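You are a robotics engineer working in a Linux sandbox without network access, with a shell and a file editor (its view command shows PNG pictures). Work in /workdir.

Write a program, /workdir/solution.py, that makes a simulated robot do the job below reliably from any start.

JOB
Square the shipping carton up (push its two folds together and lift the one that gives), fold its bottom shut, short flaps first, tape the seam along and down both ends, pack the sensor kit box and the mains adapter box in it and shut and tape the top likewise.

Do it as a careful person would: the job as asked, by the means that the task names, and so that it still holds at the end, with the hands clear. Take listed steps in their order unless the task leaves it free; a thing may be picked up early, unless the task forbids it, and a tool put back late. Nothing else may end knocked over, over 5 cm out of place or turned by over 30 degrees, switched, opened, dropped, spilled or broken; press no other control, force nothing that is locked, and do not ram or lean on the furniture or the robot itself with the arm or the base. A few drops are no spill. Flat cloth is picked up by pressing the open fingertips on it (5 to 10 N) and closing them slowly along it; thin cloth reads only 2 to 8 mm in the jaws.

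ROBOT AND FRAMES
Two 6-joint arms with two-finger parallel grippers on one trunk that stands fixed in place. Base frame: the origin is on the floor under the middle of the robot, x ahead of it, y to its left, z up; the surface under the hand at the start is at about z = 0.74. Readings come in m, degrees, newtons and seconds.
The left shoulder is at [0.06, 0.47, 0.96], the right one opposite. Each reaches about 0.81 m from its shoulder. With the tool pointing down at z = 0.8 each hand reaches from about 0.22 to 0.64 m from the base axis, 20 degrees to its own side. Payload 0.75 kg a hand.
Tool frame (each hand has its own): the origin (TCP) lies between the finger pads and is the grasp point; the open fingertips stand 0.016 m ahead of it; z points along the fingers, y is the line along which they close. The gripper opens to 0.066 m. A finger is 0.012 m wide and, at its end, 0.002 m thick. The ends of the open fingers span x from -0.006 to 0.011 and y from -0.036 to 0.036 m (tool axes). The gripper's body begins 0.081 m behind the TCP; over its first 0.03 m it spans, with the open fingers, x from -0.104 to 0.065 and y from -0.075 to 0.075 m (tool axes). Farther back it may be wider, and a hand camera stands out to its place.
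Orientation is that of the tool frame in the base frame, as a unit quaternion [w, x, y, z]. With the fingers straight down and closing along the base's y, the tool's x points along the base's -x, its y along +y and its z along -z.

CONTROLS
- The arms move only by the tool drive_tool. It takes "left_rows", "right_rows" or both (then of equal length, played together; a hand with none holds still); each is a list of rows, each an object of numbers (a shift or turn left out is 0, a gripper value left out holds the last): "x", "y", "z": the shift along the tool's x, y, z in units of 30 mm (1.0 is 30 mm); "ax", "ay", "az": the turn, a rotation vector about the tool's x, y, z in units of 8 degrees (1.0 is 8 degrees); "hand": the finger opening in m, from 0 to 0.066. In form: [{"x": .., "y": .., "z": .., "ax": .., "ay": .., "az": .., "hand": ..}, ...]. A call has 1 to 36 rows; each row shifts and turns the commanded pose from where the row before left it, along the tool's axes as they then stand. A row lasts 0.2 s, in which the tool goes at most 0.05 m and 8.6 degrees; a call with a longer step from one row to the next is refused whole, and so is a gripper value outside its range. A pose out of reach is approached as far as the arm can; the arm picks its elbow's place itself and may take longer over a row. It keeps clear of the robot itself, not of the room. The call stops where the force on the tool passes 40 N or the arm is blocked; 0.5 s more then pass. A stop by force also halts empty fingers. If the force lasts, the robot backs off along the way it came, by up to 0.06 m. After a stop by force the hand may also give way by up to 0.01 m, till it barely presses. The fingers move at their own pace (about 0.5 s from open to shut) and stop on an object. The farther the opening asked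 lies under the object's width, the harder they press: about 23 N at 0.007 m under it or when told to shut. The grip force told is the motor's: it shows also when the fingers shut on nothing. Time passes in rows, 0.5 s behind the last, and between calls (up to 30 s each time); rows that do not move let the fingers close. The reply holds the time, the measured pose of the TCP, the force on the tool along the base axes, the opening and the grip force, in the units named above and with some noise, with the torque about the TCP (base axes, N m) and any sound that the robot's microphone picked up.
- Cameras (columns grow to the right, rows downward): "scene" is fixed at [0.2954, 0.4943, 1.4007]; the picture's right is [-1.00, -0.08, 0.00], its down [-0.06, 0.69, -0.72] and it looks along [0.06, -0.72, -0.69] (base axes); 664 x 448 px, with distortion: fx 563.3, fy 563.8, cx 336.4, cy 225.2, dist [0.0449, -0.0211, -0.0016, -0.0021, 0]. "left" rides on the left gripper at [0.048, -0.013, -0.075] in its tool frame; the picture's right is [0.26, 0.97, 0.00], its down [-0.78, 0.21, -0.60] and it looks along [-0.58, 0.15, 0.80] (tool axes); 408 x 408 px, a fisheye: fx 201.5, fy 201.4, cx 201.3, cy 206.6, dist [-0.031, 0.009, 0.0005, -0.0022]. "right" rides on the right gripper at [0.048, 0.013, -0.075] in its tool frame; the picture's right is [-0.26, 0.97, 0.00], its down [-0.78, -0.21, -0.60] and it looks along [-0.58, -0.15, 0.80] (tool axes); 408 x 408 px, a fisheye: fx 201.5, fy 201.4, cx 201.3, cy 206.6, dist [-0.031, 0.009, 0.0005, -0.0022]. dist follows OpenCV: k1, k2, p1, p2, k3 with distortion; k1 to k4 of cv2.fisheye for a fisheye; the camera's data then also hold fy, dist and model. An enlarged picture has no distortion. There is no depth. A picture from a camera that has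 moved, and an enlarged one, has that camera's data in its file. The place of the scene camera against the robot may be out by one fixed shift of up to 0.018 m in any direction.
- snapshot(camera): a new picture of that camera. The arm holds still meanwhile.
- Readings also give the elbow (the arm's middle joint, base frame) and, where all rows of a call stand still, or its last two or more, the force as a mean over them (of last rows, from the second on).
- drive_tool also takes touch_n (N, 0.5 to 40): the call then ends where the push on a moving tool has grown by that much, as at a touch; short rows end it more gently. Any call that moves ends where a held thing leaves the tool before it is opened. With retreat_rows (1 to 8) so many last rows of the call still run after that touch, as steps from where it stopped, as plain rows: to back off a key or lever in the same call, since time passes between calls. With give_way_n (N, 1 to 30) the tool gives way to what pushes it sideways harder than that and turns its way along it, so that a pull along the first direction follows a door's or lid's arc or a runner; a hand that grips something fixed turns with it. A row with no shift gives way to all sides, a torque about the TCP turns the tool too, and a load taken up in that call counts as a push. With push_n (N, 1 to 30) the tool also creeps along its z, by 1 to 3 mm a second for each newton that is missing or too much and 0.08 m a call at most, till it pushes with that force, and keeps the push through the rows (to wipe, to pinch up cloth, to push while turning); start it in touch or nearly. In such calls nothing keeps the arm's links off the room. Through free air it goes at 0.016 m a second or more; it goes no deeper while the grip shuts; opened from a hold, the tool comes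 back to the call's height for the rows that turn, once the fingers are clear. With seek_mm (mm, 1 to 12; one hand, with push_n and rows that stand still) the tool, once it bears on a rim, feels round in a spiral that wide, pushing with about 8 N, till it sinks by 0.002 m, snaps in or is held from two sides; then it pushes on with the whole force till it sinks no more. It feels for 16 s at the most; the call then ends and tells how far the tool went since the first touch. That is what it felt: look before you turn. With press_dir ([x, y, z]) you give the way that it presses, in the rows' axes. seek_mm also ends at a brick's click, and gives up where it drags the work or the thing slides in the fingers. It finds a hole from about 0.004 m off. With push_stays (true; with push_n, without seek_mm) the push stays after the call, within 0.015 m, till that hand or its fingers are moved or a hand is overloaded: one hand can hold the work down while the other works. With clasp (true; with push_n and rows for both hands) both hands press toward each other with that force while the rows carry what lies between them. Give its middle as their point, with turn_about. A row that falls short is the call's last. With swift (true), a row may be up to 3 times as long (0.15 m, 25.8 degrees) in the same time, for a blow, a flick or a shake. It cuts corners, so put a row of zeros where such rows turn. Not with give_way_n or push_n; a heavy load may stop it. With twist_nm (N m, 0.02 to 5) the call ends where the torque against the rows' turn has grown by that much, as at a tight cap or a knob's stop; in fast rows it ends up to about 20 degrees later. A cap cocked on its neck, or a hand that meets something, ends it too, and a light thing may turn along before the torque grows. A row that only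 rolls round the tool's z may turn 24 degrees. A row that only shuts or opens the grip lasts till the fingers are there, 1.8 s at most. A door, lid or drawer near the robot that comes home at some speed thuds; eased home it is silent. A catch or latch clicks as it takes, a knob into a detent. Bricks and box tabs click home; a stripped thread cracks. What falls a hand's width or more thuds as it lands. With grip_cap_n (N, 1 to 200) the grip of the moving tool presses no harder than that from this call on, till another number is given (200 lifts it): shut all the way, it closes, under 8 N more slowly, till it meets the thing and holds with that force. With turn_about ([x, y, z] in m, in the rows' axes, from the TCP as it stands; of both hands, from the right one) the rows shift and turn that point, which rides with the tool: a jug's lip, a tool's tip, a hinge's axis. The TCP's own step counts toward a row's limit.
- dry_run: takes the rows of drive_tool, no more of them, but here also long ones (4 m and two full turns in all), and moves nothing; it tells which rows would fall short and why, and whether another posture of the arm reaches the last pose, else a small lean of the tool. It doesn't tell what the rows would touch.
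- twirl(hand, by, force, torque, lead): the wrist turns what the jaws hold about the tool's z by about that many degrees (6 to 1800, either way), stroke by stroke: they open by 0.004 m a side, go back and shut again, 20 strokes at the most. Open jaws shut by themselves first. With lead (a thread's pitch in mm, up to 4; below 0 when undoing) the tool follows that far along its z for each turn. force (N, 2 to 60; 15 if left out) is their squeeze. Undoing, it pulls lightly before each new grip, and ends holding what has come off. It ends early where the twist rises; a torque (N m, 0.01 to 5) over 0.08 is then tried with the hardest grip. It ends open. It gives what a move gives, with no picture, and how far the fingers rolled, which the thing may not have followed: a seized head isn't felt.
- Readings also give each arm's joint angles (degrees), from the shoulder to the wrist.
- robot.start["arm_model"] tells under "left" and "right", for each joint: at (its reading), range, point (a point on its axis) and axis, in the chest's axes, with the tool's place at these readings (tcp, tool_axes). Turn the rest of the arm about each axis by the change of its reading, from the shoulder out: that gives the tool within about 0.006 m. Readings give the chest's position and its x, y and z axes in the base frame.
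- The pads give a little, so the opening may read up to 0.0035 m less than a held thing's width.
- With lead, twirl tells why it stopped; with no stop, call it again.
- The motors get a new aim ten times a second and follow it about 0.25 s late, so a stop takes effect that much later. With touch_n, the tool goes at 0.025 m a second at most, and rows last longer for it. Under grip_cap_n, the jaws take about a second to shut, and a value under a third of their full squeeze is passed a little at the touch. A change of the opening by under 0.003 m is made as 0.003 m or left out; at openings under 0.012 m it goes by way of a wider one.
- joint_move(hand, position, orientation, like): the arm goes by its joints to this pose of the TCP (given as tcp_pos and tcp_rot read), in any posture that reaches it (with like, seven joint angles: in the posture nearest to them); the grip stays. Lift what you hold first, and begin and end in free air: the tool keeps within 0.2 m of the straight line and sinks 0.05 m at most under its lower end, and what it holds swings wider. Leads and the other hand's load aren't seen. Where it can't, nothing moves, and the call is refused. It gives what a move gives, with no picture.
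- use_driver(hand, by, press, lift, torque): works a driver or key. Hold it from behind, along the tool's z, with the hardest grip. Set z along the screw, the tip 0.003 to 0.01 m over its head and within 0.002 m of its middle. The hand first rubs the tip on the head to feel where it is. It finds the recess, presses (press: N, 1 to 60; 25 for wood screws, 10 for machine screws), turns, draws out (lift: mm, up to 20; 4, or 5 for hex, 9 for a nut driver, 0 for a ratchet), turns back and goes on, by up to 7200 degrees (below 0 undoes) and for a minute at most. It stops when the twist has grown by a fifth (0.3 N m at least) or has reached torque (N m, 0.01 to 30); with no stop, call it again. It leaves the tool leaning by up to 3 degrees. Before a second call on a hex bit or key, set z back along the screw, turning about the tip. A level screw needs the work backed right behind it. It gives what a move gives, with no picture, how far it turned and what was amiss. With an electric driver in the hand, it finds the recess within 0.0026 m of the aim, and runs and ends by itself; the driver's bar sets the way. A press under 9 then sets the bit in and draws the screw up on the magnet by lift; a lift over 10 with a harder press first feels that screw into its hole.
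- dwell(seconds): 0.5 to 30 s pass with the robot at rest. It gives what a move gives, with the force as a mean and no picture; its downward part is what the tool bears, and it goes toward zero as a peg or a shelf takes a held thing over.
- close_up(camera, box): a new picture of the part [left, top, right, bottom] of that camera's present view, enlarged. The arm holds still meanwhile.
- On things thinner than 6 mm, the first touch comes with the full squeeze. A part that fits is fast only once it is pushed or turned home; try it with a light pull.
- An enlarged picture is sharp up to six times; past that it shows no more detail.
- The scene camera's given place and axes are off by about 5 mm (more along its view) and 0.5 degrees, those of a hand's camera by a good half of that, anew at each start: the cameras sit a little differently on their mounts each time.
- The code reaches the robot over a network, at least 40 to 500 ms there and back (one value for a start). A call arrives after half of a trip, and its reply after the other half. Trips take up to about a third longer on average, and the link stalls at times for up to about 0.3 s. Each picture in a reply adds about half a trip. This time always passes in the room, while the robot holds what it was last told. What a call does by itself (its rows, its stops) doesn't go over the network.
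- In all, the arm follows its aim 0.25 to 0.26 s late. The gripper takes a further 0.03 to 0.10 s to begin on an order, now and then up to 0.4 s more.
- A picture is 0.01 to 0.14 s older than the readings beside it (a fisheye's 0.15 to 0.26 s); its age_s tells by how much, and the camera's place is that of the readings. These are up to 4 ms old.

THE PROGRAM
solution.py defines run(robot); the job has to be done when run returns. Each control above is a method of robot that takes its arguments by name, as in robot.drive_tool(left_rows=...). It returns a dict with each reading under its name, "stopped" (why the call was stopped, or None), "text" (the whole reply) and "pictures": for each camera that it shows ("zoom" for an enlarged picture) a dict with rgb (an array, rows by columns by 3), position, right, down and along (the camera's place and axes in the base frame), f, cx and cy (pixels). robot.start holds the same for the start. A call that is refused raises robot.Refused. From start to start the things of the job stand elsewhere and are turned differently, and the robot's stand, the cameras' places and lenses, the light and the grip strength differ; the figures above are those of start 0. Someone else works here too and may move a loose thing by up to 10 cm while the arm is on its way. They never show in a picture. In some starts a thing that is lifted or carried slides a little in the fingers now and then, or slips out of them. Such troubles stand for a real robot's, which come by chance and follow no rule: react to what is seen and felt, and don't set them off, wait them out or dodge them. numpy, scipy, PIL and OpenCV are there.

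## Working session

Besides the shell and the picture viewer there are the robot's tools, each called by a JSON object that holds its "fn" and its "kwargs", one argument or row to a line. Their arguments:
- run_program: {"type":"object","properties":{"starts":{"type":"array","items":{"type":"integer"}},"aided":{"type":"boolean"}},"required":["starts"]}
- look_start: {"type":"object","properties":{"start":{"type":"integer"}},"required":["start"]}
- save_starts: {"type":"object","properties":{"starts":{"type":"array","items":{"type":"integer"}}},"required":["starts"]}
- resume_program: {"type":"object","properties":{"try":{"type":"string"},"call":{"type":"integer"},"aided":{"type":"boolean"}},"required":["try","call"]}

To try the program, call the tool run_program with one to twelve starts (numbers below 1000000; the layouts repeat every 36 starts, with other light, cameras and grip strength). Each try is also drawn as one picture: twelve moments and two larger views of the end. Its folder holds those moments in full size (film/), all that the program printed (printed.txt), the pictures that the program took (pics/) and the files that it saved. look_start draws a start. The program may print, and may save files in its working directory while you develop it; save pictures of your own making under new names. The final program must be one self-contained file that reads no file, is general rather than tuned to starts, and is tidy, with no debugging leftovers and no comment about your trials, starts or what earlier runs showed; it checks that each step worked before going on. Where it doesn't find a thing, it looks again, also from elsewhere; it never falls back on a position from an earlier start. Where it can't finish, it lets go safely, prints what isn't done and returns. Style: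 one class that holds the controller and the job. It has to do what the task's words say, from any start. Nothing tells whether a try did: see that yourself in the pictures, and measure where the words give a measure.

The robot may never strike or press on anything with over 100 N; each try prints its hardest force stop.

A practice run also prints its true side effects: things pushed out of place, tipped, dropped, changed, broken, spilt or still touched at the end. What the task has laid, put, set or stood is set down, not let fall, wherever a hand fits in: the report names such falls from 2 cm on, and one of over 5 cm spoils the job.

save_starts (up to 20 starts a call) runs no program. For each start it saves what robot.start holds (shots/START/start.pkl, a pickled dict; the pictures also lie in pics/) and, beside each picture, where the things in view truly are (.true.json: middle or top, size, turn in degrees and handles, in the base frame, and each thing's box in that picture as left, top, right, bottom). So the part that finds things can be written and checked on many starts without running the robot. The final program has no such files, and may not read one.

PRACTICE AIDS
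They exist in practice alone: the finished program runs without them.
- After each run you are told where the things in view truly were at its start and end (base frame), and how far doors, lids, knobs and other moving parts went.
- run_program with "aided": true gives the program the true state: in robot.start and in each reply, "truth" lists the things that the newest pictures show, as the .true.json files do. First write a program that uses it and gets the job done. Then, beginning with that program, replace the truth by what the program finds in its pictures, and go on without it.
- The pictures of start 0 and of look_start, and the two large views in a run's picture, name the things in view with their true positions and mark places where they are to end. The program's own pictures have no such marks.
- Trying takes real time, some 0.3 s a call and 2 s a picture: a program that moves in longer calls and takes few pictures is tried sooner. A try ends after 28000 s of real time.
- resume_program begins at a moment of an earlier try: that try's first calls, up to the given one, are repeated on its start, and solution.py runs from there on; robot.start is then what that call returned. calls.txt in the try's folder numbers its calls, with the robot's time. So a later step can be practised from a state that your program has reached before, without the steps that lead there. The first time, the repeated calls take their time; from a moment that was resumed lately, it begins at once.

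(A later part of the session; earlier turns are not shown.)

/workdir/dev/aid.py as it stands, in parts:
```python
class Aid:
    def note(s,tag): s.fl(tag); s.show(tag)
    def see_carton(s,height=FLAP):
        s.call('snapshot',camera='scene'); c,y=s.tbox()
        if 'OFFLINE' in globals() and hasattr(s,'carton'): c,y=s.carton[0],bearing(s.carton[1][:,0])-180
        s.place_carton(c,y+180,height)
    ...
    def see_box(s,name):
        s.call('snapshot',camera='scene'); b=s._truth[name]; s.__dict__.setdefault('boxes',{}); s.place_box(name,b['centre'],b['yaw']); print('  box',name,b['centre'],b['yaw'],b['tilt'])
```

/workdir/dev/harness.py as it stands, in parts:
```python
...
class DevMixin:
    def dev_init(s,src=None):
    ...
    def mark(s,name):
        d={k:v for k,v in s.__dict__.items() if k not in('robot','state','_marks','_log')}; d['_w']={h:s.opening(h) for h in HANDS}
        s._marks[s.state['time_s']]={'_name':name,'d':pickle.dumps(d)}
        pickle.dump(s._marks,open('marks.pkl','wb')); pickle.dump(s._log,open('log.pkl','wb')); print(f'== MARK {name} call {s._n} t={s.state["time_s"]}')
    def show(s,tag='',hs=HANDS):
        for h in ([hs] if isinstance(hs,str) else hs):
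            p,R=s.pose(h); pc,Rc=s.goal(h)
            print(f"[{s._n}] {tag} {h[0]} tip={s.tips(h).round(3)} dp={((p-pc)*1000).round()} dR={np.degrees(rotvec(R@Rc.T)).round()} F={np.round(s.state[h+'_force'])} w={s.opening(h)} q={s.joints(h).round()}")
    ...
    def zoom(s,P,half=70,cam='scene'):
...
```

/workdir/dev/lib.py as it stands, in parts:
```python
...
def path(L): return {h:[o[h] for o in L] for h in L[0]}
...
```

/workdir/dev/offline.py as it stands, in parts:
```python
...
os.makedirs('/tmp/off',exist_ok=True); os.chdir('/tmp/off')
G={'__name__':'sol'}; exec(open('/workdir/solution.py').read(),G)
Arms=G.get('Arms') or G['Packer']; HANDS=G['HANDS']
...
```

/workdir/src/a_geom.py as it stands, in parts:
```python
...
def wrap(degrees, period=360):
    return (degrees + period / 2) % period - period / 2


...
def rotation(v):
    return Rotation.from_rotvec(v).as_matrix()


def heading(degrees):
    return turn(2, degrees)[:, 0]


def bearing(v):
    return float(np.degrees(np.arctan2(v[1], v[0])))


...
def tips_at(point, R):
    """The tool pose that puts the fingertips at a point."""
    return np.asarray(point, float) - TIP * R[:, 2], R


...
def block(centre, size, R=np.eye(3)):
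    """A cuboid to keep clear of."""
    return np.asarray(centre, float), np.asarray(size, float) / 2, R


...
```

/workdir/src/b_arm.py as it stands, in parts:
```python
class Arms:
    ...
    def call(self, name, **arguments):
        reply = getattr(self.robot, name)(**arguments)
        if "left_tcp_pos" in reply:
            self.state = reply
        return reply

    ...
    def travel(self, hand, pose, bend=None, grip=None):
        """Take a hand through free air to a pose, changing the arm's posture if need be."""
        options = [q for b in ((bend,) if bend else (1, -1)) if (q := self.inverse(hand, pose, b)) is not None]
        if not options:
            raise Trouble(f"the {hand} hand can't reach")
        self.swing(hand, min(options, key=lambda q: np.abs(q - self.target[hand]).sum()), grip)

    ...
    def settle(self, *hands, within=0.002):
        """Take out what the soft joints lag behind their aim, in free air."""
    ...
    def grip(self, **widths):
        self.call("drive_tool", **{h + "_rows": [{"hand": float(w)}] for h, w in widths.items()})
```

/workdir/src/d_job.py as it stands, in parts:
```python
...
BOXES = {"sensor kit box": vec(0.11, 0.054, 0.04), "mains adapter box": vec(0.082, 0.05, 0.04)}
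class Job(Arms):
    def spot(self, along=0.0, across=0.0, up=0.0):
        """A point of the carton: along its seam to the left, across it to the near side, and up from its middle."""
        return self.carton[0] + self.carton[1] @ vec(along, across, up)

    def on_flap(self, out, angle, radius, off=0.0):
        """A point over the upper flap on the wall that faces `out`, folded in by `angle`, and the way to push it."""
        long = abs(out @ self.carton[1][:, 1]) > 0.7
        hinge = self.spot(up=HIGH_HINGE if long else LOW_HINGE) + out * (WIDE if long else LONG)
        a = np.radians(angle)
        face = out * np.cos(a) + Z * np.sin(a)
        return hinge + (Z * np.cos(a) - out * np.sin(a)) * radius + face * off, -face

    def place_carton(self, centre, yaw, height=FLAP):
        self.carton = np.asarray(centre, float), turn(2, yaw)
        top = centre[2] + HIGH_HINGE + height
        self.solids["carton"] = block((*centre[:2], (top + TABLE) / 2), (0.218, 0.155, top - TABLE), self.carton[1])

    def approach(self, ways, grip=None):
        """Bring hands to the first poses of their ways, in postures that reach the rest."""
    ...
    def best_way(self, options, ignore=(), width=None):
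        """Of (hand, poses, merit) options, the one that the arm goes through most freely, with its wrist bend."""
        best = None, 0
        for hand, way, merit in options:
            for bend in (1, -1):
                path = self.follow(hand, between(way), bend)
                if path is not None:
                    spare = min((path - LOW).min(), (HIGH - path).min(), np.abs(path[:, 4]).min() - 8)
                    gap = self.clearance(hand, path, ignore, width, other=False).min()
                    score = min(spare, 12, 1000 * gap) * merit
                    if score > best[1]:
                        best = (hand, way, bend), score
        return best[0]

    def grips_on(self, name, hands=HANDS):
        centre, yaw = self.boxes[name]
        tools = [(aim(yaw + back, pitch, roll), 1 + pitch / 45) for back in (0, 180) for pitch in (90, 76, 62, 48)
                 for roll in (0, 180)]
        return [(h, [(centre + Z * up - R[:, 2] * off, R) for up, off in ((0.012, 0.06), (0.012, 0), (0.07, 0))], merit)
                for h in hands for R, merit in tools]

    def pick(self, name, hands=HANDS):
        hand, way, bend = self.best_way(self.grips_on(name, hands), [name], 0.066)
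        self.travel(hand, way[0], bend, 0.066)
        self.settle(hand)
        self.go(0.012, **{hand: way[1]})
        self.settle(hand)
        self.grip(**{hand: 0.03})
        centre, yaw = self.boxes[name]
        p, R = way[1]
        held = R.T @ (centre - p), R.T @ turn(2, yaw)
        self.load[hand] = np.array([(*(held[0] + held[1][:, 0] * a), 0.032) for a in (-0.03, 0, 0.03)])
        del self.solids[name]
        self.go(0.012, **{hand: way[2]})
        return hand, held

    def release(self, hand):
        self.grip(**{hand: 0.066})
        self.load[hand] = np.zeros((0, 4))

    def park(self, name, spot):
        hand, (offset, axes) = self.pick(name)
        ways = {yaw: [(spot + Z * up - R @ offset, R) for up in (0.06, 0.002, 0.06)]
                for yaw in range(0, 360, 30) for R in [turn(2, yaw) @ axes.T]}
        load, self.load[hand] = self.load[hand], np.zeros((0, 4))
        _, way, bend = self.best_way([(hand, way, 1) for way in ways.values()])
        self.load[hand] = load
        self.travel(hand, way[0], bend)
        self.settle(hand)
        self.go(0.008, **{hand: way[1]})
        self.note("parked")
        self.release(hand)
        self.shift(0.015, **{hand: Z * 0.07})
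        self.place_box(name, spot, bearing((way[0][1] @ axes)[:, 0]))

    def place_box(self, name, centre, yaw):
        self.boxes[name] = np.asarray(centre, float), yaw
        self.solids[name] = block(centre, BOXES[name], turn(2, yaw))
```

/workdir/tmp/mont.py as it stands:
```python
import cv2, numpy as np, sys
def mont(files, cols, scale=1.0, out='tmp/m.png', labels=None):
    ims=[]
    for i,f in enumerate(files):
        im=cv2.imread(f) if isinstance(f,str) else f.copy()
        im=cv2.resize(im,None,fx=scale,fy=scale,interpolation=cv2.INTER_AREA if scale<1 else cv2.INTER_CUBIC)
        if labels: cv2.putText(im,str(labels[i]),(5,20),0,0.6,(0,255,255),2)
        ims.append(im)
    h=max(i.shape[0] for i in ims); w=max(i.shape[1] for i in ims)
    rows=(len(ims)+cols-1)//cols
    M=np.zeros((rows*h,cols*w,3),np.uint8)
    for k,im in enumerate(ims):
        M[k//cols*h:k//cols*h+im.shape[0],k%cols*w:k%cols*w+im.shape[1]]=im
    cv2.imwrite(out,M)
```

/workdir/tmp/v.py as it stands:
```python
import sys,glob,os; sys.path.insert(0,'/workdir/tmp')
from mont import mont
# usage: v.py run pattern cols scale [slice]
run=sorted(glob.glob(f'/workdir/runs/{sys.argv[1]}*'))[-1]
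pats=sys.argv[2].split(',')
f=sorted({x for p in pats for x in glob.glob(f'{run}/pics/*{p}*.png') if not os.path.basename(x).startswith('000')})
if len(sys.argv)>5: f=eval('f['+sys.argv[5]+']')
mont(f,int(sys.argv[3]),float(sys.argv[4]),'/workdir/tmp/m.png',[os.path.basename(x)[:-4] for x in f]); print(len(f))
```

{"fn": "resume_program", "kwargs": {
  "try": "050_start9",
  "call": 235,
  "aided": true
}}

```text
start 9: the program ran to its end; ended at 494 s after 25 calls; force stops 0; side effects: pk adapter is still touched; picture: runs/051_start9/film.png
truly, at the start (base frame, m): sensor kit box middle [0.631, 0.087, 0.76], turned 86.0 degrees; shipping carton inside top [0.406, -0.058, 0.818], turned -90.0 degrees; mains adapter box middle [0.5, 0.184, 0.76], turned 149.0 degrees; shipping carton back bottom flap middle [0.36, -0.208, 0.751], turned to 0.0 degrees (shut 90.0, open 0.0); shipping carton left bottom flap middle [0.366, -0.028, 0.748], turned to 0.0 degrees (shut 90.0, open 0.0); shipping carton front bottom flap middle [0.361, -0.058, 0.742], turned to 0.0 degrees (shut 90.0, open 0.0); blue patch lead middle [0.363, 0.322, 0.743]; shipping carton right bottom flap middle [0.364, -0.238, 0.744], turned to -0.0 degrees (shut 90.0, open 0.0); shipping carton back wall middle [0.449, -0.209, 0.751], turned to 178.0 degrees (shut 90.0, open 0.0); shipping carton left wall middle [0.45, -0.029, 0.748], turned to 2.0 degrees (shut 90.0, open 0.0); blue patch plug middle [0.472, 0.298, 0.746], turned -90.0 degrees; shipping carton right wall middle [0.449, -0.239, 0.744], turned to 2.0 degrees (shut 90.0, open 0.0); blue patch plug middle [0.472, 0.346, 0.746], turned -90.0 degrees; shipping carton left top flap middle [0.535, -0.029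, 0.748], turned to 0.0 degrees (shut 90.0, open 0.0); shipping carton back top flap middle [0.538, -0.209, 0.751], turned to 0.0 degrees (shut 90.0, open 0.0); shipping carton front top flap middle [0.539, -0.059, 0.742], turned to 0.0 degrees (shut 90.0, open 0.0)
truly, at the end (base frame, m): shipping carton middle [0.469, -0.004, 0.792], turned -89.0 degrees; sensor kit box middle [0.646, 0.088, 0.76], turned 95.0 degrees; mains adapter box middle [0.102, 0.088, 0.853], turned 0.0 degrees; shipping carton back top flap middle [0.316, -0.001, 0.881], turned to 1.1 degrees (shut 90.0, open 0.0); shipping carton back wall middle [0.315, -0.001, 0.792], turned to 88.4 degrees (shut 90.0, open 0.0); shipping carton left top flap middle [0.391, 0.104, 0.877], turned to 0.0 degrees (shut 90.0, open 0.0); shipping carton right top flap middle [0.394, -0.109, 0.877], turned to 0.4 degrees (shut 90.0, open 0.0); shipping carton left wall middle [0.391, 0.104, 0.792], turned to 91.6 degrees (shut 90.0, open 0.0); shipping carton back bottom flap middle [0.354, -0.001, 0.742], turned to 90.5 degrees (shut 90.0, open 0.0); shipping carton left bottom flap middle [0.39, 0.067, 0.752], turned to 99.4 degrees (shut 90.0, open 0.0); shipping carton right wall middle [0.393, -0.109, 0.792], turned to 91.6 degrees (shut 90.0, open 0.0); red tape gun middle [0.526, -0.413, 0.769], turned -12.0 degrees; fuse pack middle [0.319, -0.622, 0.757], turned 178.0 degrees; shipping carton front top flap middle [0.47, -0.004, 0.881], turned to -1.3 degrees (shut 90.0, open 0.0); shipping carton front bottom flap middle [0.431, -0.004, 0.742], turned to 90.6 degrees (shut 90.0, open 0.0); blue patch lead middle [0.363, 0.322, 0.743]
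truly, parts that move: shipping carton back bottom flap turns from 90 (shut) to 0 (open) degrees: 0 at the start, 0 to 90.8 on the way, 90.5 at the end; shipping carton left bottom flap turns from 90 (shut) to 0 (open) degrees: 0 at the start, 0 to 102.7 on the way, 99.4 at the end; shipping carton front bottom flap turns from 90 (shut) to 0 (open) degrees: 0 at the start, 0 to 90.8 on the way, 90.6 at the end; shipping carton right bottom flap turns from 90 (shut) to 0 (open) degrees: -0 at the start, -0 to 102.7 on the way, 99.3 at the end; shipping carton back wall turns from 90 (shut) to 0 (open) degrees: 178 at the start, 88.4 to 178 on the way, 88.4 at the end; shipping carton left wall turns from 90 (shut) to 0 (open) degrees: 2 at the start, 2 to 91.6 on the way, 91.6 at the end; shipping carton right wall turns from 90 (shut) to 0 (open) degrees: 2 at the start, 2 to 91.6 on the way, 91.6 at the end; shipping carton left top flap turns from 90 (shut) to 0 (open) degrees: 0 at the start, 0 to 0 on the way, 0 at the end
restored flipped 440.0 440.3
[238] over l tip=[0.099 0.079 0.9  ] dp=[-1. -1.  0.] dR=[-0. -0. -0.] F=[ 1. -4. -1.] w=0.0659 q=[ 84.  12. 103.  -0.  65.  84.]
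left hand would fall short: row 8, 9 (row 8: the arm would meet the robot's body; short by 0.006 m and 0.0 degrees; no clear posture reaches the last pose from here)
  box sensor kit box [0.646, 0.088, 0.76] 95.0 0
  box mains adapter box [0.523, 0.164, 0.76] 153.0 0
== MARK look call 242 t=455.8
[255] parked wall 92 bot L99 R101 F91 B90 top L0 R0 F-1 B1 c=[ 0.392 -0.003  0.792] yaw=-89 tilt=90
[255] parked l tip=[0.099 0.08  0.85 ] dp=[-1.  0.  2.] dR=[ 0. -0. -0.] F=[-1.  2.  6.] w=0.0492 q=[ 84.  16. 107.   0.  56. -96.]
[255] parked r tip=[ 0.3   -0.35   1.003] dp=[-0. -1.  3.] dR=[ 0. -0.  0.] F=[1. 0. 0.] w=0.05 q=[ 26. -17. 115.   0.  81.  26.]
  box mains adapter box [0.102, 0.088, 0.853] 0.0 0
== MARK parkedA call 259 t=492.3
None
```

```bash
cd /workdir; python3 tmp/v.py 051 left,scene 3 0.9 -4:; python3 - <<'EOF'
import cv2,glob,numpy as np
f=sorted(glob.glob('/workdir/runs/051*/pics/*_left.png'))+sorted(glob.glob('/workdir/runs/051*/pics/*_scene.png'))[-1:]
ims=[cv2.imread(x) for x in f if '/000' not in x]
ims=[cv2.resize(i,None,fx=448/i.shape[0],fy=448/i.shape[0]) for i in ims]
cv2.imwrite('/workdir/tmp/m.png',np.hstack(ims))
EOF
```

```text
4
```

View /workdir/tmp/m.png

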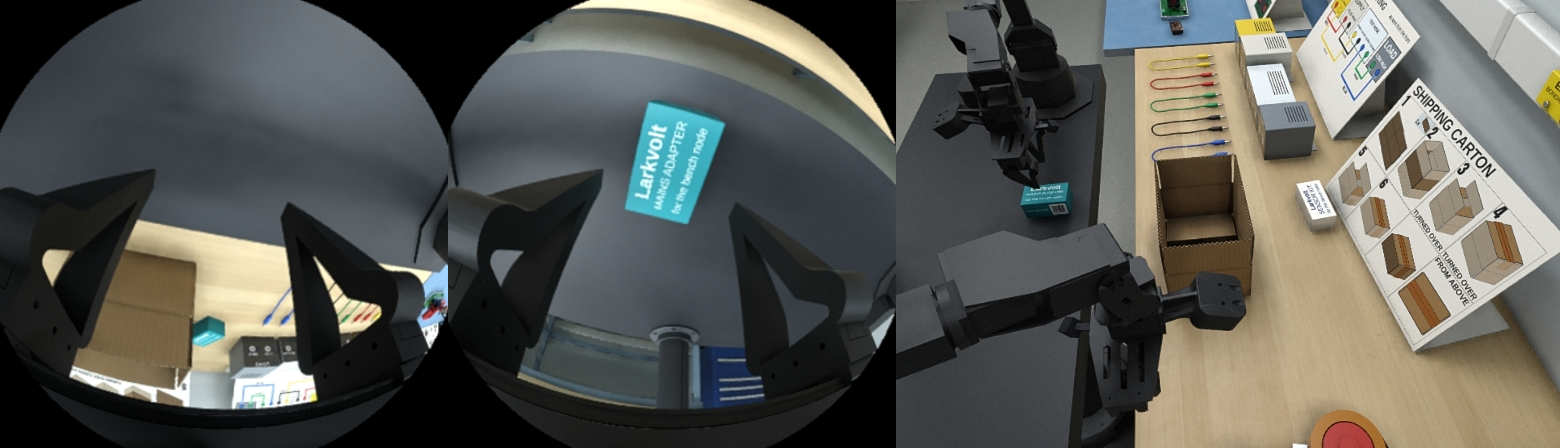

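```bash
cd /workdir; cat >> src/d_job.py <<'EOF'

    def drag_nearer(self, name):
        """Draw a box that is too far to grip towards the robot, with a fingertip on its lid."""
        centre, yaw = self.boxes[name]
        options = []
        for h in HANDS:
            along = heading(yaw) * np.sign(heading(yaw) @ (self.shoulder[h] - centre))
            point = centre + along * 0.02 + Z * 0.02
            for swing in (-25, 0, 25):
                for pitch in (38, 46):
                    for roll in (90, -90):
                        R = aim(bearing(point - self.shoulder[h]) + swing, pitch, roll)
                        options.append((h, [tips_at(point + vec(-back, 0, up), R)
                                            for back, up in ((0, 0.04), (0, 0), (0.09, 0), (0.09, 0.05))], 1))
        hand, way, bend = self.best_way(options, [name], 0)
        self.travel(hand, way[0], bend, 0)
        self.settle(hand)
        self.go(0.008, push={hand: -5 * Z}, **{hand: way[1]})
        self.go(0.008, **{hand: way[2]})
        self.go(0.012, push={hand: np.zeros(3)}, **{hand: way[3]})

    def flap_way(self, hand, stages, along):
        """Fingertip poses at the long flap that a hand looks after, for (angle, distance off its outer face) stages."""
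        t, w = self.carton[1].T[:2]
        tool = aim(bearing(-SIDE[hand] * t), 52)
        return [tips_at(self.on_flap(SIDE[hand] * w, angle, 0.056, off)[0] + t * SIDE[hand] * along, tool)
                for angle, off in stages]

    def splay_long_flaps(self):
        """Bend the long flaps outwards, so that a hand fits into the carton."""
        w = self.carton[1][:, 1]
        angles = (0, -25, -50, -72)
        ways = {h: self.flap_way(h, [(0, -0.028)] + [(a, -0.008) for a in angles] + [(-25, -0.03)], 0.02) for h in HANDS}
        for way in ways.values():
            way.insert(0, (way[0][0] + Z * 0.05, way[0][1]))
            way.append((way[-1][0] + Z * 0.06, way[0][1]))
        self.approach(ways, grip=0)
        self.go(0.012, **{h: ways[h][1] for h in HANDS})
        for k, a in enumerate(angles, 2):
            self.go(0.01, push={h: -3 * self.on_flap(SIDE[h] * w, a, 0)[1] for h in HANDS}, **{h: ways[h][k] for h in HANDS})
        self.note("splayed")
        self.go(0.012, push={h: np.zeros(3) for h in HANDS}, **{h: ways[h][-2:] for h in HANDS})

    def pack(self, name, stages):
        """Take a box from the deck and set it down through (along, height of its middle, lean) stages."""
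        centre, yaw = self.boxes[name]
        options = [("left", [(centre + Z * up, aim(yaw + back, 90)) for up in (0.07, 0.015, 0.08)], 1) for back in (0, 180)]
        _, (offset, axes) = self.pick(name, options)
        t, w = self.carton[1].T[:2]
        way = []
        for along, height, lean in stages:
            R = rotation(w * np.radians(lean)) @ aim(bearing(-w), 90)
            way.append((vec(*self.spot(along)[:2], height) - R @ offset, R))
        self.approach({"left": way})
        self.call("snapshot", camera="left")
        for pose in way[1:]:
            self.go(0.008, left=pose)
            self.note("lower")
        self.release("left")
        self.go(0.01, left=way[-2::-1])
EOF
python3 - <<'EOF'
s=open('/workdir/src/d_job.py').read()
s=s.replace('''    def pick(self, name, hands=HANDS):
        hand, way, bend = self.best_way(self.grips_on(name, hands), [name], 0.066)''','''    def pick(self, name, options):
        hand, way, bend = self.best_way(options, [name], 0.066)''').replace("self.pick(name)","self.pick(name, self.grips_on(name))")
open('/workdir/src/d_job.py','w').write(s)
EOF
cat > solution.py <<'EOF'
for f in ('src/a_geom','src/b_arm','src/d_job','dev/harness','dev/aid'): exec(open(f'/workdir/{f}.py').read())
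class D(Aid,DevMixin,Job): pass
def run(robot):
    d=D(robot); d.dev_init('051'); K,A=BOXES
    d.solids['load']=block((0.66,0.4,0.8),(0.2,0.22,0.12))
    d.drag_nearer(K); d.see_box(K)
    if 'OFFLINE' in globals(): d.place_box(K,(0.56,0.12,0.76),150); d.place_box(A,(0.1,0.08,0.853),0)
    d.park(K,vec(0.09,-0.01,0.853))
    if 'OFFLINE' not in globals(): d.see_box(K)
    d.mark('parked')
    d.see_carton(); d.place_carton(d.carton[0],90+wrap(bearing(d.carton[1][:,0])-90,180))
    d.splay_long_flaps(); d.fl(); d.mark('splayed')
    d.travel('right',tips_at(vec(0.3,-0.35,1.0),aim(0,90)))
    d.see_carton(); d.place_carton(d.carton[0],90+wrap(bearing(d.carton[1][:,0])-90,180))
    d.pack(A,[(-0.01,0.96,0),(-0.005,0.86,0),(-0.035,0.82,12),(-0.052,0.785,18)]); d.see_box(A); d.mark('A')
    d.pack(K,[(0.012,0.96,0),(0.015,0.83,0),(0.015,0.787,0),(0.0,0.784,0),(0.0,0.768,0)]); d.see_box(K); d.see_box(A); d.mark('K'); d.zoom(d.spot(),90)
EOF
python3 dev/offline.py 051 parkedA 2>&1| grep -v wall | tail -22 | cut -c1-200
```

```text
restored parkedA 492.3 492.3
  box sensor kit box [0.646, 0.088, 0.76] 95.0 0
[286] parked l tip=[ 0.086 -0.009  0.848] dp=[-1.  1. -4.] dR=[0. 0. 0.] F=[0 0 0] w=0.03 q=[  81.   33.   81.   15.   69. -105.]
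[286] parked r tip=[ 0.302 -0.349  1.008] dp=[1. 1. 8.] dR=[ 0. -1.  0.] F=[0 0 0] w=0.05 q=[ 27. -16. 116.  -0.  81.  27.]
== MARK parked call 288 t=536.8999999999997
[301] splayed l tip=[0.258 0.022 0.859] dp=[-9.  2. -9.] dR=[ 1.  1. -1.] F=[0 0 0] w=0.0 q=[ 58.  18. 112.  50.  26. -74.]
[301] splayed r tip=[ 0.518 -0.028  0.856] dp=[  6.  -7. -12.] dR=[-1.  1. -1.] F=[0 0 0] w=0.0 q=[ 34.  49.  57.  37.  57. -71.]
== MARK splayed call 303 t=555.6999999999998
Traceback (most recent call last):
  File "/workdir/dev/offline.py", line 37, in <module>
    G['run'](Fake())
    ~~~~~~~~^^^^^^^^
  File "<string>", line 15, in run
  File "<string>", line 248, in pack
  File "<string>", line 36, in approach
sol.Trouble: the left hand can't reach
```

```bash
cd /workdir; python3 - <<'EOF'
s=open('/workdir/src/d_job.py').read()
s=s.replace('''[(centre + Z * up, aim(yaw + back, 90)) for up in (0.07, 0.015, 0.08)]''','''[(centre + Z * up, aim(yaw + back, 83)) for up in (0.07, 0.015, 0.08)]''').replace("@ aim(bearing(-w), 90)","@ aim(bearing(-w), 83)")
s=s.replace('''                    spare = min((path - LOW).min(), (HIGH - path).min(), np.abs(path[:, 4]).min() - 8)
                    gap''','''                    spare = min((path - LOW).min(), (HIGH - path).min(), np.abs(path[:, 4]).min() - 8)
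                    gap''')
s=s.replace('''        self.go(0.012, **{hand: way[1]})
        self.settle(hand)
        self.grip(**{hand: 0.03})''','''        self.go(0.012, **{hand: way[1]})
        self.settle(hand)
        self.grip(**{hand: 0.03})''')
open('/workdir/src/d_job.py','w').write(s)
s=open('/workdir/solution.py').read()
s=s.replace("[(-0.01,0.96,0),(-0.005,0.86,0),(-0.035,0.82,12),(-0.052,0.785,18)]","[(-0.03,0.96,18),(-0.035,0.82,18),(-0.052,0.785,18)]").replace("[(0.012,0.96,0),(0.015,0.83,0),","[(-0.015,0.96,14),(0.0,0.87,5),(0.015,0.82,0),")
open('/workdir/solution.py','w').write(s)
EOF
python3 dev/offline.py 051 parkedA 2>&1| grep -v -e wall -e ' r tip' | tail -22 | cut -c1-200
```

```text
restored parkedA 492.3 492.3
  box sensor kit box [0.646, 0.088, 0.76] 95.0 0
[286] parked l tip=[ 0.086 -0.009  0.848] dp=[-1.  1. -4.] dR=[0. 0. 0.] F=[0 0 0] w=0.03 q=[  81.   33.   81.   15.   69. -105.]
== MARK parked call 288 t=536.8999999999997
[301] splayed l tip=[0.258 0.022 0.859] dp=[-9.  2. -9.] dR=[ 1.  1. -1.] F=[0 0 0] w=0.0 q=[ 58.  18. 112.  50.  26. -74.]
== MARK splayed call 303 t=555.6999999999998
[325] lower l tip=[ 0.388 -0.035  0.81 ] dp=[-3.  0. -9.] dR=[ 1.  0. -0.] F=[0 0 0] w=0.03 q=[55. 46. 66.  6. 50. 53.]
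[327] lower l tip=[ 0.391 -0.055  0.78 ] dp=[-1. -3. -5.] dR=[-0. -0.  0.] F=[0 0 0] w=0.03 q=[56. 52. 60.  5. 49. 55.]
  box mains adapter box [0.102, 0.088, 0.853] 0.0 0
== MARK A call 330 t=591.6999999999996
[348] lower l tip=[ 0.391 -0.     0.864] dp=[-1. -0. -5.] dR=[0. 0. 0.] F=[0 0 0] w=0.03 q=[56. 44. 57. -3. 71. 57.]
[350] lower l tip=[0.39  0.015 0.814] dp=[-2.  0. -5.] dR=[0. 0. 0.] F=[0 0 0] w=0.03 q=[56. 48. 60. -6. 69. 59.]
[352] lower l tip=[0.39  0.015 0.781] dp=[-2.  0. -5.] dR=[0. 0. 0.] F=[0 0 0] w=0.03 q=[56. 50. 61. -7. 65. 59.]
[354] lower l tip=[ 0.392 -0.002  0.782] dp=[-0. -2. -1.] dR=[-0. -0.  0.] F=[0 0 0] w=0.03 q=[57. 54. 55. -6. 68. 60.]
[356] lower l tip=[0.39  0.    0.762] dp=[-2.  0. -5.] dR=[0. 0. 0.] F=[0 0 0] w=0.03 q=[57. 55. 56. -7. 66. 60.]
  box sensor kit box [0.646, 0.088, 0.76] 95.0 0
  box mains adapter box [0.102, 0.088, 0.853] 0.0 0
== MARK K call 360 t=625.2999999999995
```

{"fn": "resume_program", "kwargs": {
  "try": "051_start9",
  "call": 259,
  "aided": true
}}

```text
start 9: the program crashed; ended at 513 s after 8 calls; force stops 0; side effects: pk adapter is still touched; picture: runs/052_start9/film.png
truly, at the start (base frame, m): sensor kit box middle [0.631, 0.087, 0.76], turned 86.0 degrees; shipping carton inside top [0.406, -0.058, 0.818], turned -90.0 degrees; mains adapter box middle [0.5, 0.184, 0.76], turned 149.0 degrees; shipping carton back bottom flap middle [0.36, -0.208, 0.751], turned to 0.0 degrees (shut 90.0, open 0.0); shipping carton left bottom flap middle [0.366, -0.028, 0.748], turned to 0.0 degrees (shut 90.0, open 0.0); shipping carton front bottom flap middle [0.361, -0.058, 0.742], turned to 0.0 degrees (shut 90.0, open 0.0); blue patch lead middle [0.363, 0.322, 0.743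]; shipping carton right bottom flap middle [0.364, -0.238, 0.744], turned to -0.0 degrees (shut 90.0, open 0.0); shipping carton back wall middle [0.449, -0.209, 0.751], turned to 178.0 degrees (shut 90.0, open 0.0); shipping carton left wall middle [0.45, -0.029, 0.748], turned to 2.0 degrees (shut 90.0, open 0.0); blue patch plug middle [0.472, 0.298, 0.746], turned -90.0 degrees; shipping carton right wall middle [0.449, -0.239, 0.744], turned to 2.0 degrees (shut 90.0, open 0.0); blue patch plug middle [0.472, 0.346, 0.746], turned -90.0 degrees; shipping carton left top flap middle [0.535, -0.029, 0.748], turned to 0.0 degrees (shut 90.0, open 0.0); shipping carton back top flap middle [0.538, -0.209, 0.751], turned to 0.0 degrees (shut 90.0, open 0.0); shipping carton front top flap middle [0.539, -0.059, 0.742], turned to 0.0 degrees (shut 90.0, open 0.0)
truly, at the end (base frame, m): shipping carton middle [0.469, -0.004, 0.792], turned -89.0 degrees; sensor kit box middle [0.64, 0.089, 0.76], turned 98.0 degrees; mains adapter box middle [0.104, 0.088, 0.853], turned -1.0 degrees; shipping carton front top flap middle [0.47, -0.004, 0.881], turned to -1.3 degrees (shut 90.0, open 0.0); shipping carton left top flap middle [0.391, 0.104, 0.877], turned to 0.0 degrees (shut 90.0, open 0.0); shipping carton left wall middle [0.391, 0.104, 0.792], turned to 91.6 degrees (shut 90.0, open 0.0); shipping carton left bottom flap middle [0.39, 0.067, 0.752], turned to 99.4 degrees (shut 90.0, open 0.0); shipping carton front bottom flap middle [0.431, -0.004, 0.742], turned to 90.6 degrees (shut 90.0, open 0.0); blue patch plug middle [0.472, 0.298, 0.746], turned -90.0 degrees; shipping carton back bottom flap middle [0.354, -0.001, 0.742], turned to 90.5 degrees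 (shut 90.0, open 0.0); shipping carton back top flap middle [0.316, -0.001, 0.881], turned to 1.1 degrees (shut 90.0, open 0.0); blue patch plug middle [0.472, 0.346, 0.746], turned -90.0 degrees; shipping carton back wall middle [0.315, -0.001, 0.792], turned to 88.4 degrees (shut 90.0, open 0.0); shipping carton right top flap middle [0.394, -0.109, 0.877], turned to 0.4 degrees (shut 90.0, open 0.0); shipping carton right wall middle [0.393, -0.109, 0.792], turned to 91.6 degrees (shut 90.0, open 0.0); blue patch lead middle [0.363, 0.322, 0.743]
truly, parts that move: shipping carton back bottom flap turns from 90 (shut) to 0 (open) degrees: 0 at the start, 0 to 90.5 on the way, 90.5 at the end; shipping carton left bottom flap turns from 90 (shut) to 0 (open) degrees: 0 at the start, 0 to 99.4 on the way, 99.4 at the end; shipping carton front bottom flap turns from 90 (shut) to 0 (open) degrees: 0 at the start, 0 to 90.6 on the way, 90.6 at the end; shipping carton right bottom flap turns from 90 (shut) to 0 (open) degrees: -0 at the start, -0 to 99.3 on the way, 99.3 at the end; shipping carton back wall turns from 90 (shut) to 0 (open) degrees: 178 at the start, 88.4 to 178 on the way, 88.4 at the end; shipping carton left wall turns from 90 (shut) to 0 (open) degrees: 2 at the start, 2 to 91.6 on the way, 91.6 at the end; shipping carton right wall turns from 90 (shut) to 0 (open) degrees: 2 at the start, 2 to 91.6 on the way, 91.6 at the end; shipping carton left top flap turns from 90 (shut) to 0 (open) degrees: 0 at the start, 0 to 0 on the way, 0 at the end
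restored parkedA 492.3 492.8
  box sensor kit box [0.64, 0.089, 0.76] 98.0 0
Traceback (most recent call last):
  File "solution.py", line 8, in run
    d.park(K,vec(0.09,-0.01,0.853))
    ~~~~~~^^^^^^^^^^^^^^^^^^^^^^^^^
  File "<string>", line 178, in park
  File "<string>", line 159, in pick
TypeError: cannot unpack non-iterable NoneType object
```

```bash
cd /workdir; cat runs/052*/calls.txt | tail -9; ls runs/052*/film; cat > tmp/f.py <<'EOF'
import cv2,glob,numpy as np,sys
f=sorted(glob.glob(sorted(glob.glob(f'/workdir/runs/{sys.argv[1]}*'))[-1]+'/film/*.png'))
idx=eval(sys.argv[2]); x0,y0,x1,y1=eval(sys.argv[3]); sc=float(sys.argv[4]); cols=int(sys.argv[5])
ims=[]
for i in idx:
    im=cv2.resize(cv2.imread(f[i])[y0:y1,x0:x1],None,fx=sc,fy=sc,interpolation=cv2.INTER_CUBIC); cv2.putText(im,f[i].split('/')[-1][:-4],(4,16),0,0.55,(0,255,255),2); ims.append(im)
while len(ims)%cols: ims.append(ims[0]*0)
cv2.imwrite('/workdir/tmp/m.png',np.vstack([np.hstack(ims[i:i+cols]) for i in range(0,len(ims),cols)]))
EOF
python3 tmp/f.py 052 "range(6,12)" "(300,60,480,240)" 2 3
```

```text
259 492.8 s snapshot
260 500.3 s drive_tool
261 501.7 s drive_tool
262 503.1 s drive_tool
263 504.4 s drive_tool
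264 506.5 s drive_tool
265 510.1 s drive_tool
266 512.0 s drive_tool
267 512.5 s snapshot
00_440s.png
01_440s.png
02_464s.png
03_464s.png
04_490s.png
05_490s.png
06_493s.png
07_493s.png
08_512s.png
09_512s.png
10_513s.png
11_513s.png
```

View /workdir/tmp/m.png

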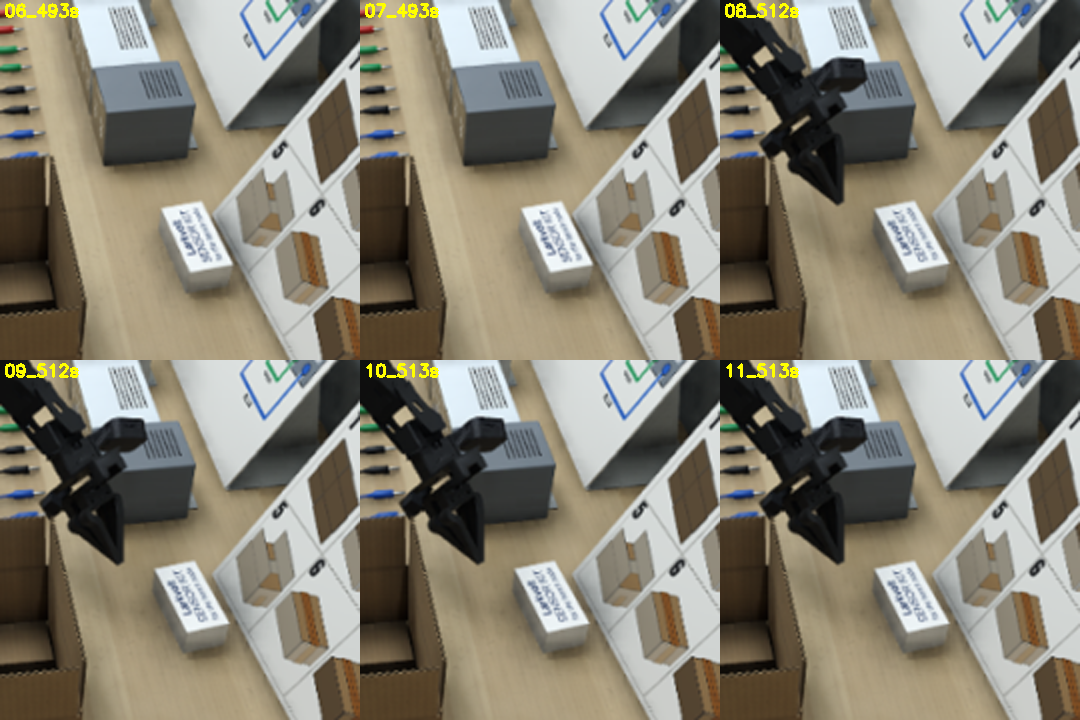

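```bash
cd /workdir; cp solution.py tmp/s52.py; cat > solution.py <<'EOF'
for f in ('src/a_geom','src/b_arm','src/d_job','dev/harness','dev/aid'): exec(open(f'/workdir/{f}.py').read())
class D(Aid,DevMixin,Job): pass
def run(robot):
    d=D(robot); d.dev_init('051'); K,A=BOXES
    d.solids['load']=block((0.66,0.4,0.8),(0.2,0.22,0.12))
    for pitch,f in ((38,9),(46,5),(46,9),(52,5),(58,5),(58,9)):
        d.see_box(K); c,yaw=d.boxes[K]; p=c+Z*0.02+heading(yaw)*0.02*np.sign(heading(yaw)@(d.shoulder['left']-c))
        o=[('left',[tips_at(p+vec(-b,0,u),R) for b,u in ((0,0.03),(0,0),(0.025,0),(0.025,0.03))],1) for r in (90,-90) for R in [aim(bearing(p-d.shoulder['left']),pitch,r)]]
        b=d.best_way(o,[K],0)
        if not b: print(pitch,'no'); continue
        h,way,bend=b; d.travel(h,way[0],bend,0); d.settle(h)
        d.go(0.008,push={h:-f*Z},left=way[1]); d.show(f'{pitch} {f} down',h); d.go(0.008,left=way[2]); d.show('drag',h); d.go(0.012,push={h:0*Z},left=way[3])
    d.see_box(K)
EOF
python3 dev/offline.py 051 parkedA 2>&1| grep -e no -e Err -e Trou
```

```text
38 no
```

{"fn": "resume_program", "kwargs": {
  "try": "051_start9",
  "call": 259,
  "aided": true
}}

```text
start 9: the program ran to its end; ended at 552 s after 36 calls; force stops 0; side effects: pk adapter is still touched; picture: runs/053_start9/film.png
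truly, at the start (base frame, m): sensor kit box middle [0.631, 0.087, 0.76], turned 86.0 degrees; shipping carton inside top [0.406, -0.058, 0.818], turned -90.0 degrees; mains adapter box middle [0.5, 0.184, 0.76], turned 149.0 degrees; shipping carton back bottom flap middle [0.36, -0.208, 0.751], turned to 0.0 degrees (shut 90.0, open 0.0); shipping carton left bottom flap middle [0.366, -0.028, 0.748], turned to 0.0 degrees (shut 90.0, open 0.0); shipping carton front bottom flap middle [0.361, -0.058, 0.742], turned to 0.0 degrees (shut 90.0, open 0.0); blue patch lead middle [0.363, 0.322, 0.743]; shipping carton right bottom flap middle [0.364, -0.238, 0.744], turned to -0.0 degrees (shut 90.0, open 0.0); shipping carton back wall middle [0.449, -0.209, 0.751], turned to 178.0 degrees (shut 90.0, open 0.0); shipping carton left wall middle [0.45, -0.029, 0.748], turned to 2.0 degrees (shut 90.0, open 0.0); blue patch plug middle [0.472, 0.298, 0.746], turned -90.0 degrees; shipping carton right wall middle [0.449, -0.239, 0.744], turned to 2.0 degrees (shut 90.0, open 0.0); blue patch plug middle [0.472, 0.346, 0.746], turned -90.0 degrees; shipping carton left top flap middle [0.535, -0.029, 0.748], turned to 0.0 degrees (shut 90.0, open 0.0); shipping carton back top flap middle [0.538, -0.209, 0.751], turned to 0.0 degrees (shut 90.0, open 0.0); shipping carton front top flap middle [0.539, -0.059, 0.742], turned to 0.0 degrees (shut 90.0, open 0.0)
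truly, at the end (base frame, m): shipping carton middle [0.469, -0.004, 0.792], turned -89.0 degrees; sensor kit box middle [0.572, 0.105, 0.76], turned 104.0 degrees; mains adapter box middle [0.104, 0.088, 0.853], turned -1.0 degrees; shipping carton front top flap middle [0.47, -0.004, 0.881], turned to -1.3 degrees (shut 90.0, open 0.0); shipping carton left wall middle [0.391, 0.104, 0.792], turned to 91.6 degrees (shut 90.0, open 0.0); shipping carton left top flap middle [0.391, 0.104, 0.877], turned to 0.0 degrees (shut 90.0, open 0.0); shipping carton left bottom flap middle [0.39, 0.067, 0.752], turned to 99.4 degrees (shut 90.0, open 0.0); shipping carton front bottom flap middle [0.431, -0.004, 0.742], turned to 90.6 degrees (shut 90.0, open 0.0); blue patch plug middle [0.472, 0.298, 0.746], turned -90.0 degrees; blue patch plug middle [0.472, 0.346, 0.746], turned -90.0 degrees; shipping carton back bottom flap middle [0.354, -0.001, 0.742], turned to 90.5 degrees (shut 90.0, open 0.0); shipping carton back wall middle [0.315, -0.001, 0.792], turned to 88.4 degrees (shut 90.0, open 0.0); shipping carton back top flap middle [0.316, -0.001, 0.881], turned to 1.1 degrees (shut 90.0, open 0.0); blue patch lead middle [0.363, 0.322, 0.743]; shipping carton right wall middle [0.393, -0.109, 0.792], turned to 91.6 degrees (shut 90.0, open 0.0); shipping carton right top flap middle [0.394, -0.109, 0.877], turned to 0.4 degrees (shut 90.0, open 0.0)
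truly, parts that move: shipping carton back bottom flap turns from 90 (shut) to 0 (open) degrees: 0 at the start, 0 to 90.5 on the way, 90.5 at the end; shipping carton left bottom flap turns from 90 (shut) to 0 (open) degrees: 0 at the start, 0 to 99.4 on the way, 99.4 at the end; shipping carton front bottom flap turns from 90 (shut) to 0 (open) degrees: 0 at the start, 0 to 90.6 on the way, 90.6 at the end; shipping carton right bottom flap turns from 90 (shut) to 0 (open) degrees: -0 at the start, -0 to -0 on the way, -0 at the end; shipping carton back wall turns from 90 (shut) to 0 (open) degrees: 178 at the start, 88.4 to 178 on the way, 88.4 at the end; shipping carton left wall turns from 90 (shut) to 0 (open) degrees: 2 at the start, 2 to 91.6 on the way, 91.6 at the end; shipping carton right wall turns from 90 (shut) to 0 (open) degrees: 2 at the start, 2 to 91.6 on the way, 91.6 at the end; shipping carton left top flap turns from 90 (shut) to 0 (open) degrees: 0 at the start, 0 to 0 on the way, 0 at the end
restored parkedA 492.3 492.8
  box sensor kit box [0.646, 0.088, 0.76] 95.0 0
38 no
  box sensor kit box [0.646, 0.088, 0.76] 95.0 0
[266] 46 5 down l tip=[0.645 0.109 0.786] dp=[1. 1. 6.] dR=[ 0. -0.  0.] F=[-6.  6.  8.] w=0.0 q=[ 32.  54.  66.  -1.  16. -89.]
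[267] drag l tip=[0.625 0.114 0.786] dp=[6. 6. 6.] dR=[-0. -0.  1.] F=[10. -4.  3.] w=0.0 q=[ 32.  50.  74.  -5.  12. -84.]
  box sensor kit box [0.627, 0.093, 0.76] 97.0 0
[274] 46 9 down l tip=[0.623 0.113 0.785] dp=[-1.  1.  5.] dR=[ 0.  0. -0.] F=[-9.  6. 17.] w=0.0 q=[32. 50. 74.  0. 13. 90.]
[275] drag l tip=[0.604 0.119 0.786] dp=[5. 6. 6.] dR=[0. 0. 1.] F=[ 9. -4.  8.] w=0.0 q=[33. 47. 80. -6.  9. 97.]
  box sensor kit box [0.608, 0.098, 0.76] 100.0 0
[282] 52 5 down l tip=[0.602 0.121 0.785] dp=[-2.  3.  5.] dR=[0. 0. 1.] F=[-7.  4. 12.] w=0.0 q=[33. 48. 76. -1. 20. 91.]
[283] drag l tip=[0.584 0.124 0.785] dp=[4. 6. 5.] dR=[0. 0. 1.] F=[ 8. -3.  3.] w=0.0 q=[34. 45. 81. -4. 16. 95.]
  box sensor kit box [0.59, 0.101, 0.76] 101.0 0
[291] 58 5 down l tip=[0.584 0.122 0.784] dp=[-2.  2.  4.] dR=[-0.  0.  0.] F=[-7.  4. 11.] w=0.0 q=[34. 47. 75.  0. 27. 90.]
[292] drag l tip=[0.566 0.126 0.784] dp=[4. 5. 4.] dR=[-0. -0.  1.] F=[ 9. -3.  2.] w=0.0 q=[34. 43. 81. -2. 23. 93.]
  box sensor kit box [0.572, 0.105, 0.76] 104.0 0
58 no
  box sensor kit box [0.572, 0.105, 0.76] 104.0 0
```

```bash
cd /workdir; sed -i 's/for pitch in (38, 46):/for pitch in (47, 55):/' src/d_job.py; cp tmp/s52.py solution.py; python3 dev/offline.py 051 parkedA 2>&1| grep -e Err -e Trou -e MARK
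```

```text
== MARK parked call 288 t=536.0999999999997
== MARK splayed call 303 t=554.8999999999997
== MARK A call 330 t=590.8999999999995
== MARK K call 360 t=624.4999999999994
```

{"fn": "resume_program", "kwargs": {
  "try": "051_start9",
  "call": 259,
  "aided": true
}}

```text
start 9: the program crashed; ended at 622 s after 61 calls; force stops 0; side effects: none; picture: runs/054_start9/film.png
truly, at the start (base frame, m): sensor kit box middle [0.631, 0.087, 0.76], turned 86.0 degrees; shipping carton inside top [0.406, -0.058, 0.818], turned -90.0 degrees; mains adapter box middle [0.5, 0.184, 0.76], turned 149.0 degrees; shipping carton back bottom flap middle [0.36, -0.208, 0.751], turned to 0.0 degrees (shut 90.0, open 0.0); shipping carton left bottom flap middle [0.366, -0.028, 0.748], turned to 0.0 degrees (shut 90.0, open 0.0); shipping carton front bottom flap middle [0.361, -0.058, 0.742], turned to 0.0 degrees (shut 90.0, open 0.0); blue patch lead middle [0.363, 0.322, 0.743]; shipping carton right bottom flap middle [0.364, -0.238, 0.744], turned to -0.0 degrees (shut 90.0, open 0.0); shipping carton back wall middle [0.449, -0.209, 0.751], turned to 178.0 degrees (shut 90.0, open 0.0); shipping carton left wall middle [0.45, -0.029, 0.748], turned to 2.0 degrees (shut 90.0, open 0.0); blue patch plug middle [0.472, 0.298, 0.746], turned -90.0 degrees; shipping carton right wall middle [0.449, -0.239, 0.744], turned to 2.0 degrees (shut 90.0, open 0.0); blue patch plug middle [0.472, 0.346, 0.746], turned -90.0 degrees; shipping carton left top flap middle [0.535, -0.029, 0.748], turned to 0.0 degrees (shut 90.0, open 0.0); shipping carton back top flap middle [0.538, -0.209, 0.751], turned to 0.0 degrees (shut 90.0, open 0.0); shipping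 carton front top flap middle [0.539, -0.059, 0.742], turned to 0.0 degrees (shut 90.0, open 0.0)
truly, at the end (base frame, m): shipping carton middle [0.466, 0.007, 0.792], turned -83.0 degrees; sensor kit box middle [0.574, 0.09, 0.76], turned 121.0 degrees; mains adapter box middle [0.395, -0.052, 0.77], turned 8.0 degrees; shipping carton right top flap middle [0.403, -0.106, 0.877], turned to 0.4 degrees (shut 90.0, open 0.0); shipping carton front top flap middle [0.484, 0.009, 0.877], turned to -28.2 degrees (shut 90.0, open 0.0); shipping carton back top flap middle [0.297, -0.01, 0.878], turned to -25.2 degrees (shut 90.0, open 0.0); shipping carton left top flap middle [0.376, 0.105, 0.877], turned to 0.0 degrees (shut 90.0, open 0.0); shipping carton back wall middle [0.313, -0.008, 0.792], turned to 88.4 degrees (shut 90.0, open 0.0); shipping carton right wall middle [0.403, -0.107, 0.792], turned to 91.6 degrees (shut 90.0, open 0.0); shipping carton left wall middle [0.376, 0.105, 0.792], turned to 91.6 degrees (shut 90.0, open 0.0); shipping carton right bottom flap middle [0.4, -0.069, 0.747], turned to 92.7 degrees (shut 90.0, open 0.0); shipping carton front bottom flap middle [0.428, 0.002, 0.742], turned to 90.5 degrees (shut 90.0, open 0.0); shipping carton back bottom flap middle [0.351, -0.003, 0.742], turned to 90.4 degrees (shut 90.0, open 0.0); shipping carton left bottom flap middle [0.38, 0.068, 0.752], turned to 99.2 degrees (shut 90.0, open 0.0); red tape gun middle [0.526, -0.413, 0.769], turned -12.0 degrees; fuse pack middle [0.319, -0.622, 0.757], turned 178.0 degrees
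truly, parts that move: shipping carton back bottom flap turns from 90 (shut) to 0 (open) degrees: 0 at the start, 0 to 90.5 on the way, 90.4 at the end; shipping carton left bottom flap turns from 90 (shut) to 0 (open) degrees: 0 at the start, 0 to 99.4 on the way, 99.2 at the end; shipping carton front bottom flap turns from 90 (shut) to 0 (open) degrees: 0 at the start, 0 to 90.6 on the way, 90.5 at the end; shipping carton right bottom flap turns from 90 (shut) to 0 (open) degrees: -0 at the start, -0 to 99.1 on the way, 92.7 at the end; shipping carton back wall turns from 90 (shut) to 0 (open) degrees: 178 at the start, 88.4 to 178 on the way, 88.4 at the end; shipping carton left wall turns from 90 (shut) to 0 (open) degrees: 2 at the start, 2 to 91.6 on the way, 91.6 at the end; shipping carton right wall turns from 90 (shut) to 0 (open) degrees: 2 at the start, 2 to 91.6 on the way, 91.6 at the end; shipping carton left top flap turns from 90 (shut) to 0 (open) degrees: 0 at the start, 0 to 0 on the way, 0 at the end
stored parkedA 492.3 492.8
  box sensor kit box [0.573, 0.093, 0.76] 121.0 0
[283] parked wall 92 bot L99 R101 F91 B90 top L0 R0 F-1 B1 c=[ 0.392 -0.003  0.792] yaw=-89 tilt=90
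[283] parked l tip=[ 0.083 -0.01   0.856] dp=[0. 0. 3.] dR=[-0. -0.  0.] F=[ 1. -0.  1.] w=0.0306 q=[  76.   35.   79.   28.   74. -114.]
[283] parked r tip=[ 0.3   -0.35   1.004] dp=[-0. -0.  4.] dR=[ 0. -0.  0.] F=[0. 0. 0.] w=0.05 q=[ 27. -17. 115.   0.  81.  26.]
  box sensor kit box [0.574, 0.09, 0.76] 121.0 0
== MARK parked call 286 t=554.9
[298] splayed wall 92 bot L99 R101 F91 B90 top L0 R0 F-57 B-52 c=[ 0.39  -0.001  0.792] yaw=-83 tilt=90
[298] splayed l tip=[0.278 0.016 0.877] dp=[ 9. -1.  9.] dR=[-1. -1.  1.] F=[ 4. -1.  9.] w=0.0 q=[ 56.  17. 110.  49.  26. -73.]
[298] splayed r tip=[ 0.507 -0.014  0.874] dp=[-7.  7.  7.] dR=[ 0. -0.  1.] F=[-9. -4.  7.] w=0.0 q=[ 36.  48.  57.  37.  58. -71.]
[300]  wall 92 bot L99 R101 F91 B90 top L0 R0 F-28 B-25 c=[ 0.39  -0.001  0.792] yaw=-83 tilt=90
== MARK splayed call 300 t=580.2
[315] lower wall 92 bot L99 R99 F91 B90 top L0 R0 F-28 B-25 c=[ 0.39  -0.001  0.792] yaw=-83 tilt=90
[315] lower l tip=[ 0.396 -0.035  0.823] dp=[0. 1. 4.] dR=[-1. -0.  0.] F=[ 1. -1.  1.] w=0.0492 q=[56. 45. 66.  2. 50. 63.]
[315] lower r tip=[ 0.297 -0.354  0.998] dp=[-3. -4. -2.] dR=[-0.  0. -0.] F=[2. 0. 0.] w=0.0 q=[ 26. -17. 116.  -0.  81.  26.]
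[317] lower wall 92 bot L99 R99 F91 B90 top L0 R0 F-28 B-25 c=[ 0.39  -0.001  0.792] yaw=-83 tilt=90
[317] lower l tip=[ 0.399 -0.052  0.787] dp=[1. 1. 3.] dR=[-0. -0.  0.] F=[-4.  7.  1.] w=0.0492 q=[56. 51. 61.  2. 48. 64.]
[317] lower r tip=[ 0.297 -0.354  0.998] dp=[-3. -4. -2.] dR=[-0.  0. -0.] F=[2. 0. 0.] w=0.0 q=[ 26. -17. 116.  -0.  81.  26.]
  box mains adapter box [0.395, -0.052, 0.77] 8.0 3
== MARK A call 320 t=621.5
Traceback (most recent call last):
  File "solution.py", line 16, in run
    d.pack(K,[(-0.015,0.96,14),(0.0,0.87,5),(0.015,0.82,0),(0.015,0.787,0),(0.0,0.784,0),(0.0,0.768,0)]); d.see_box(K); d.see_box(A); d.mark('K'); d.zoom(d.spot(),90)
    ~~~~~~^^^^^^^^^^^^^^^^^^^^^^^^^^^^^^^^^^^^^^^^^^^^^^^^^^^^^^^^^^^^^^^^^^^^^^^^^^^^^^^^^^^^^^^^^^^^^^
  File "<string>", line 242, in pack
  File "<string>", line 159, in pick
TypeError: cannot unpack non-iterable NoneType object
```

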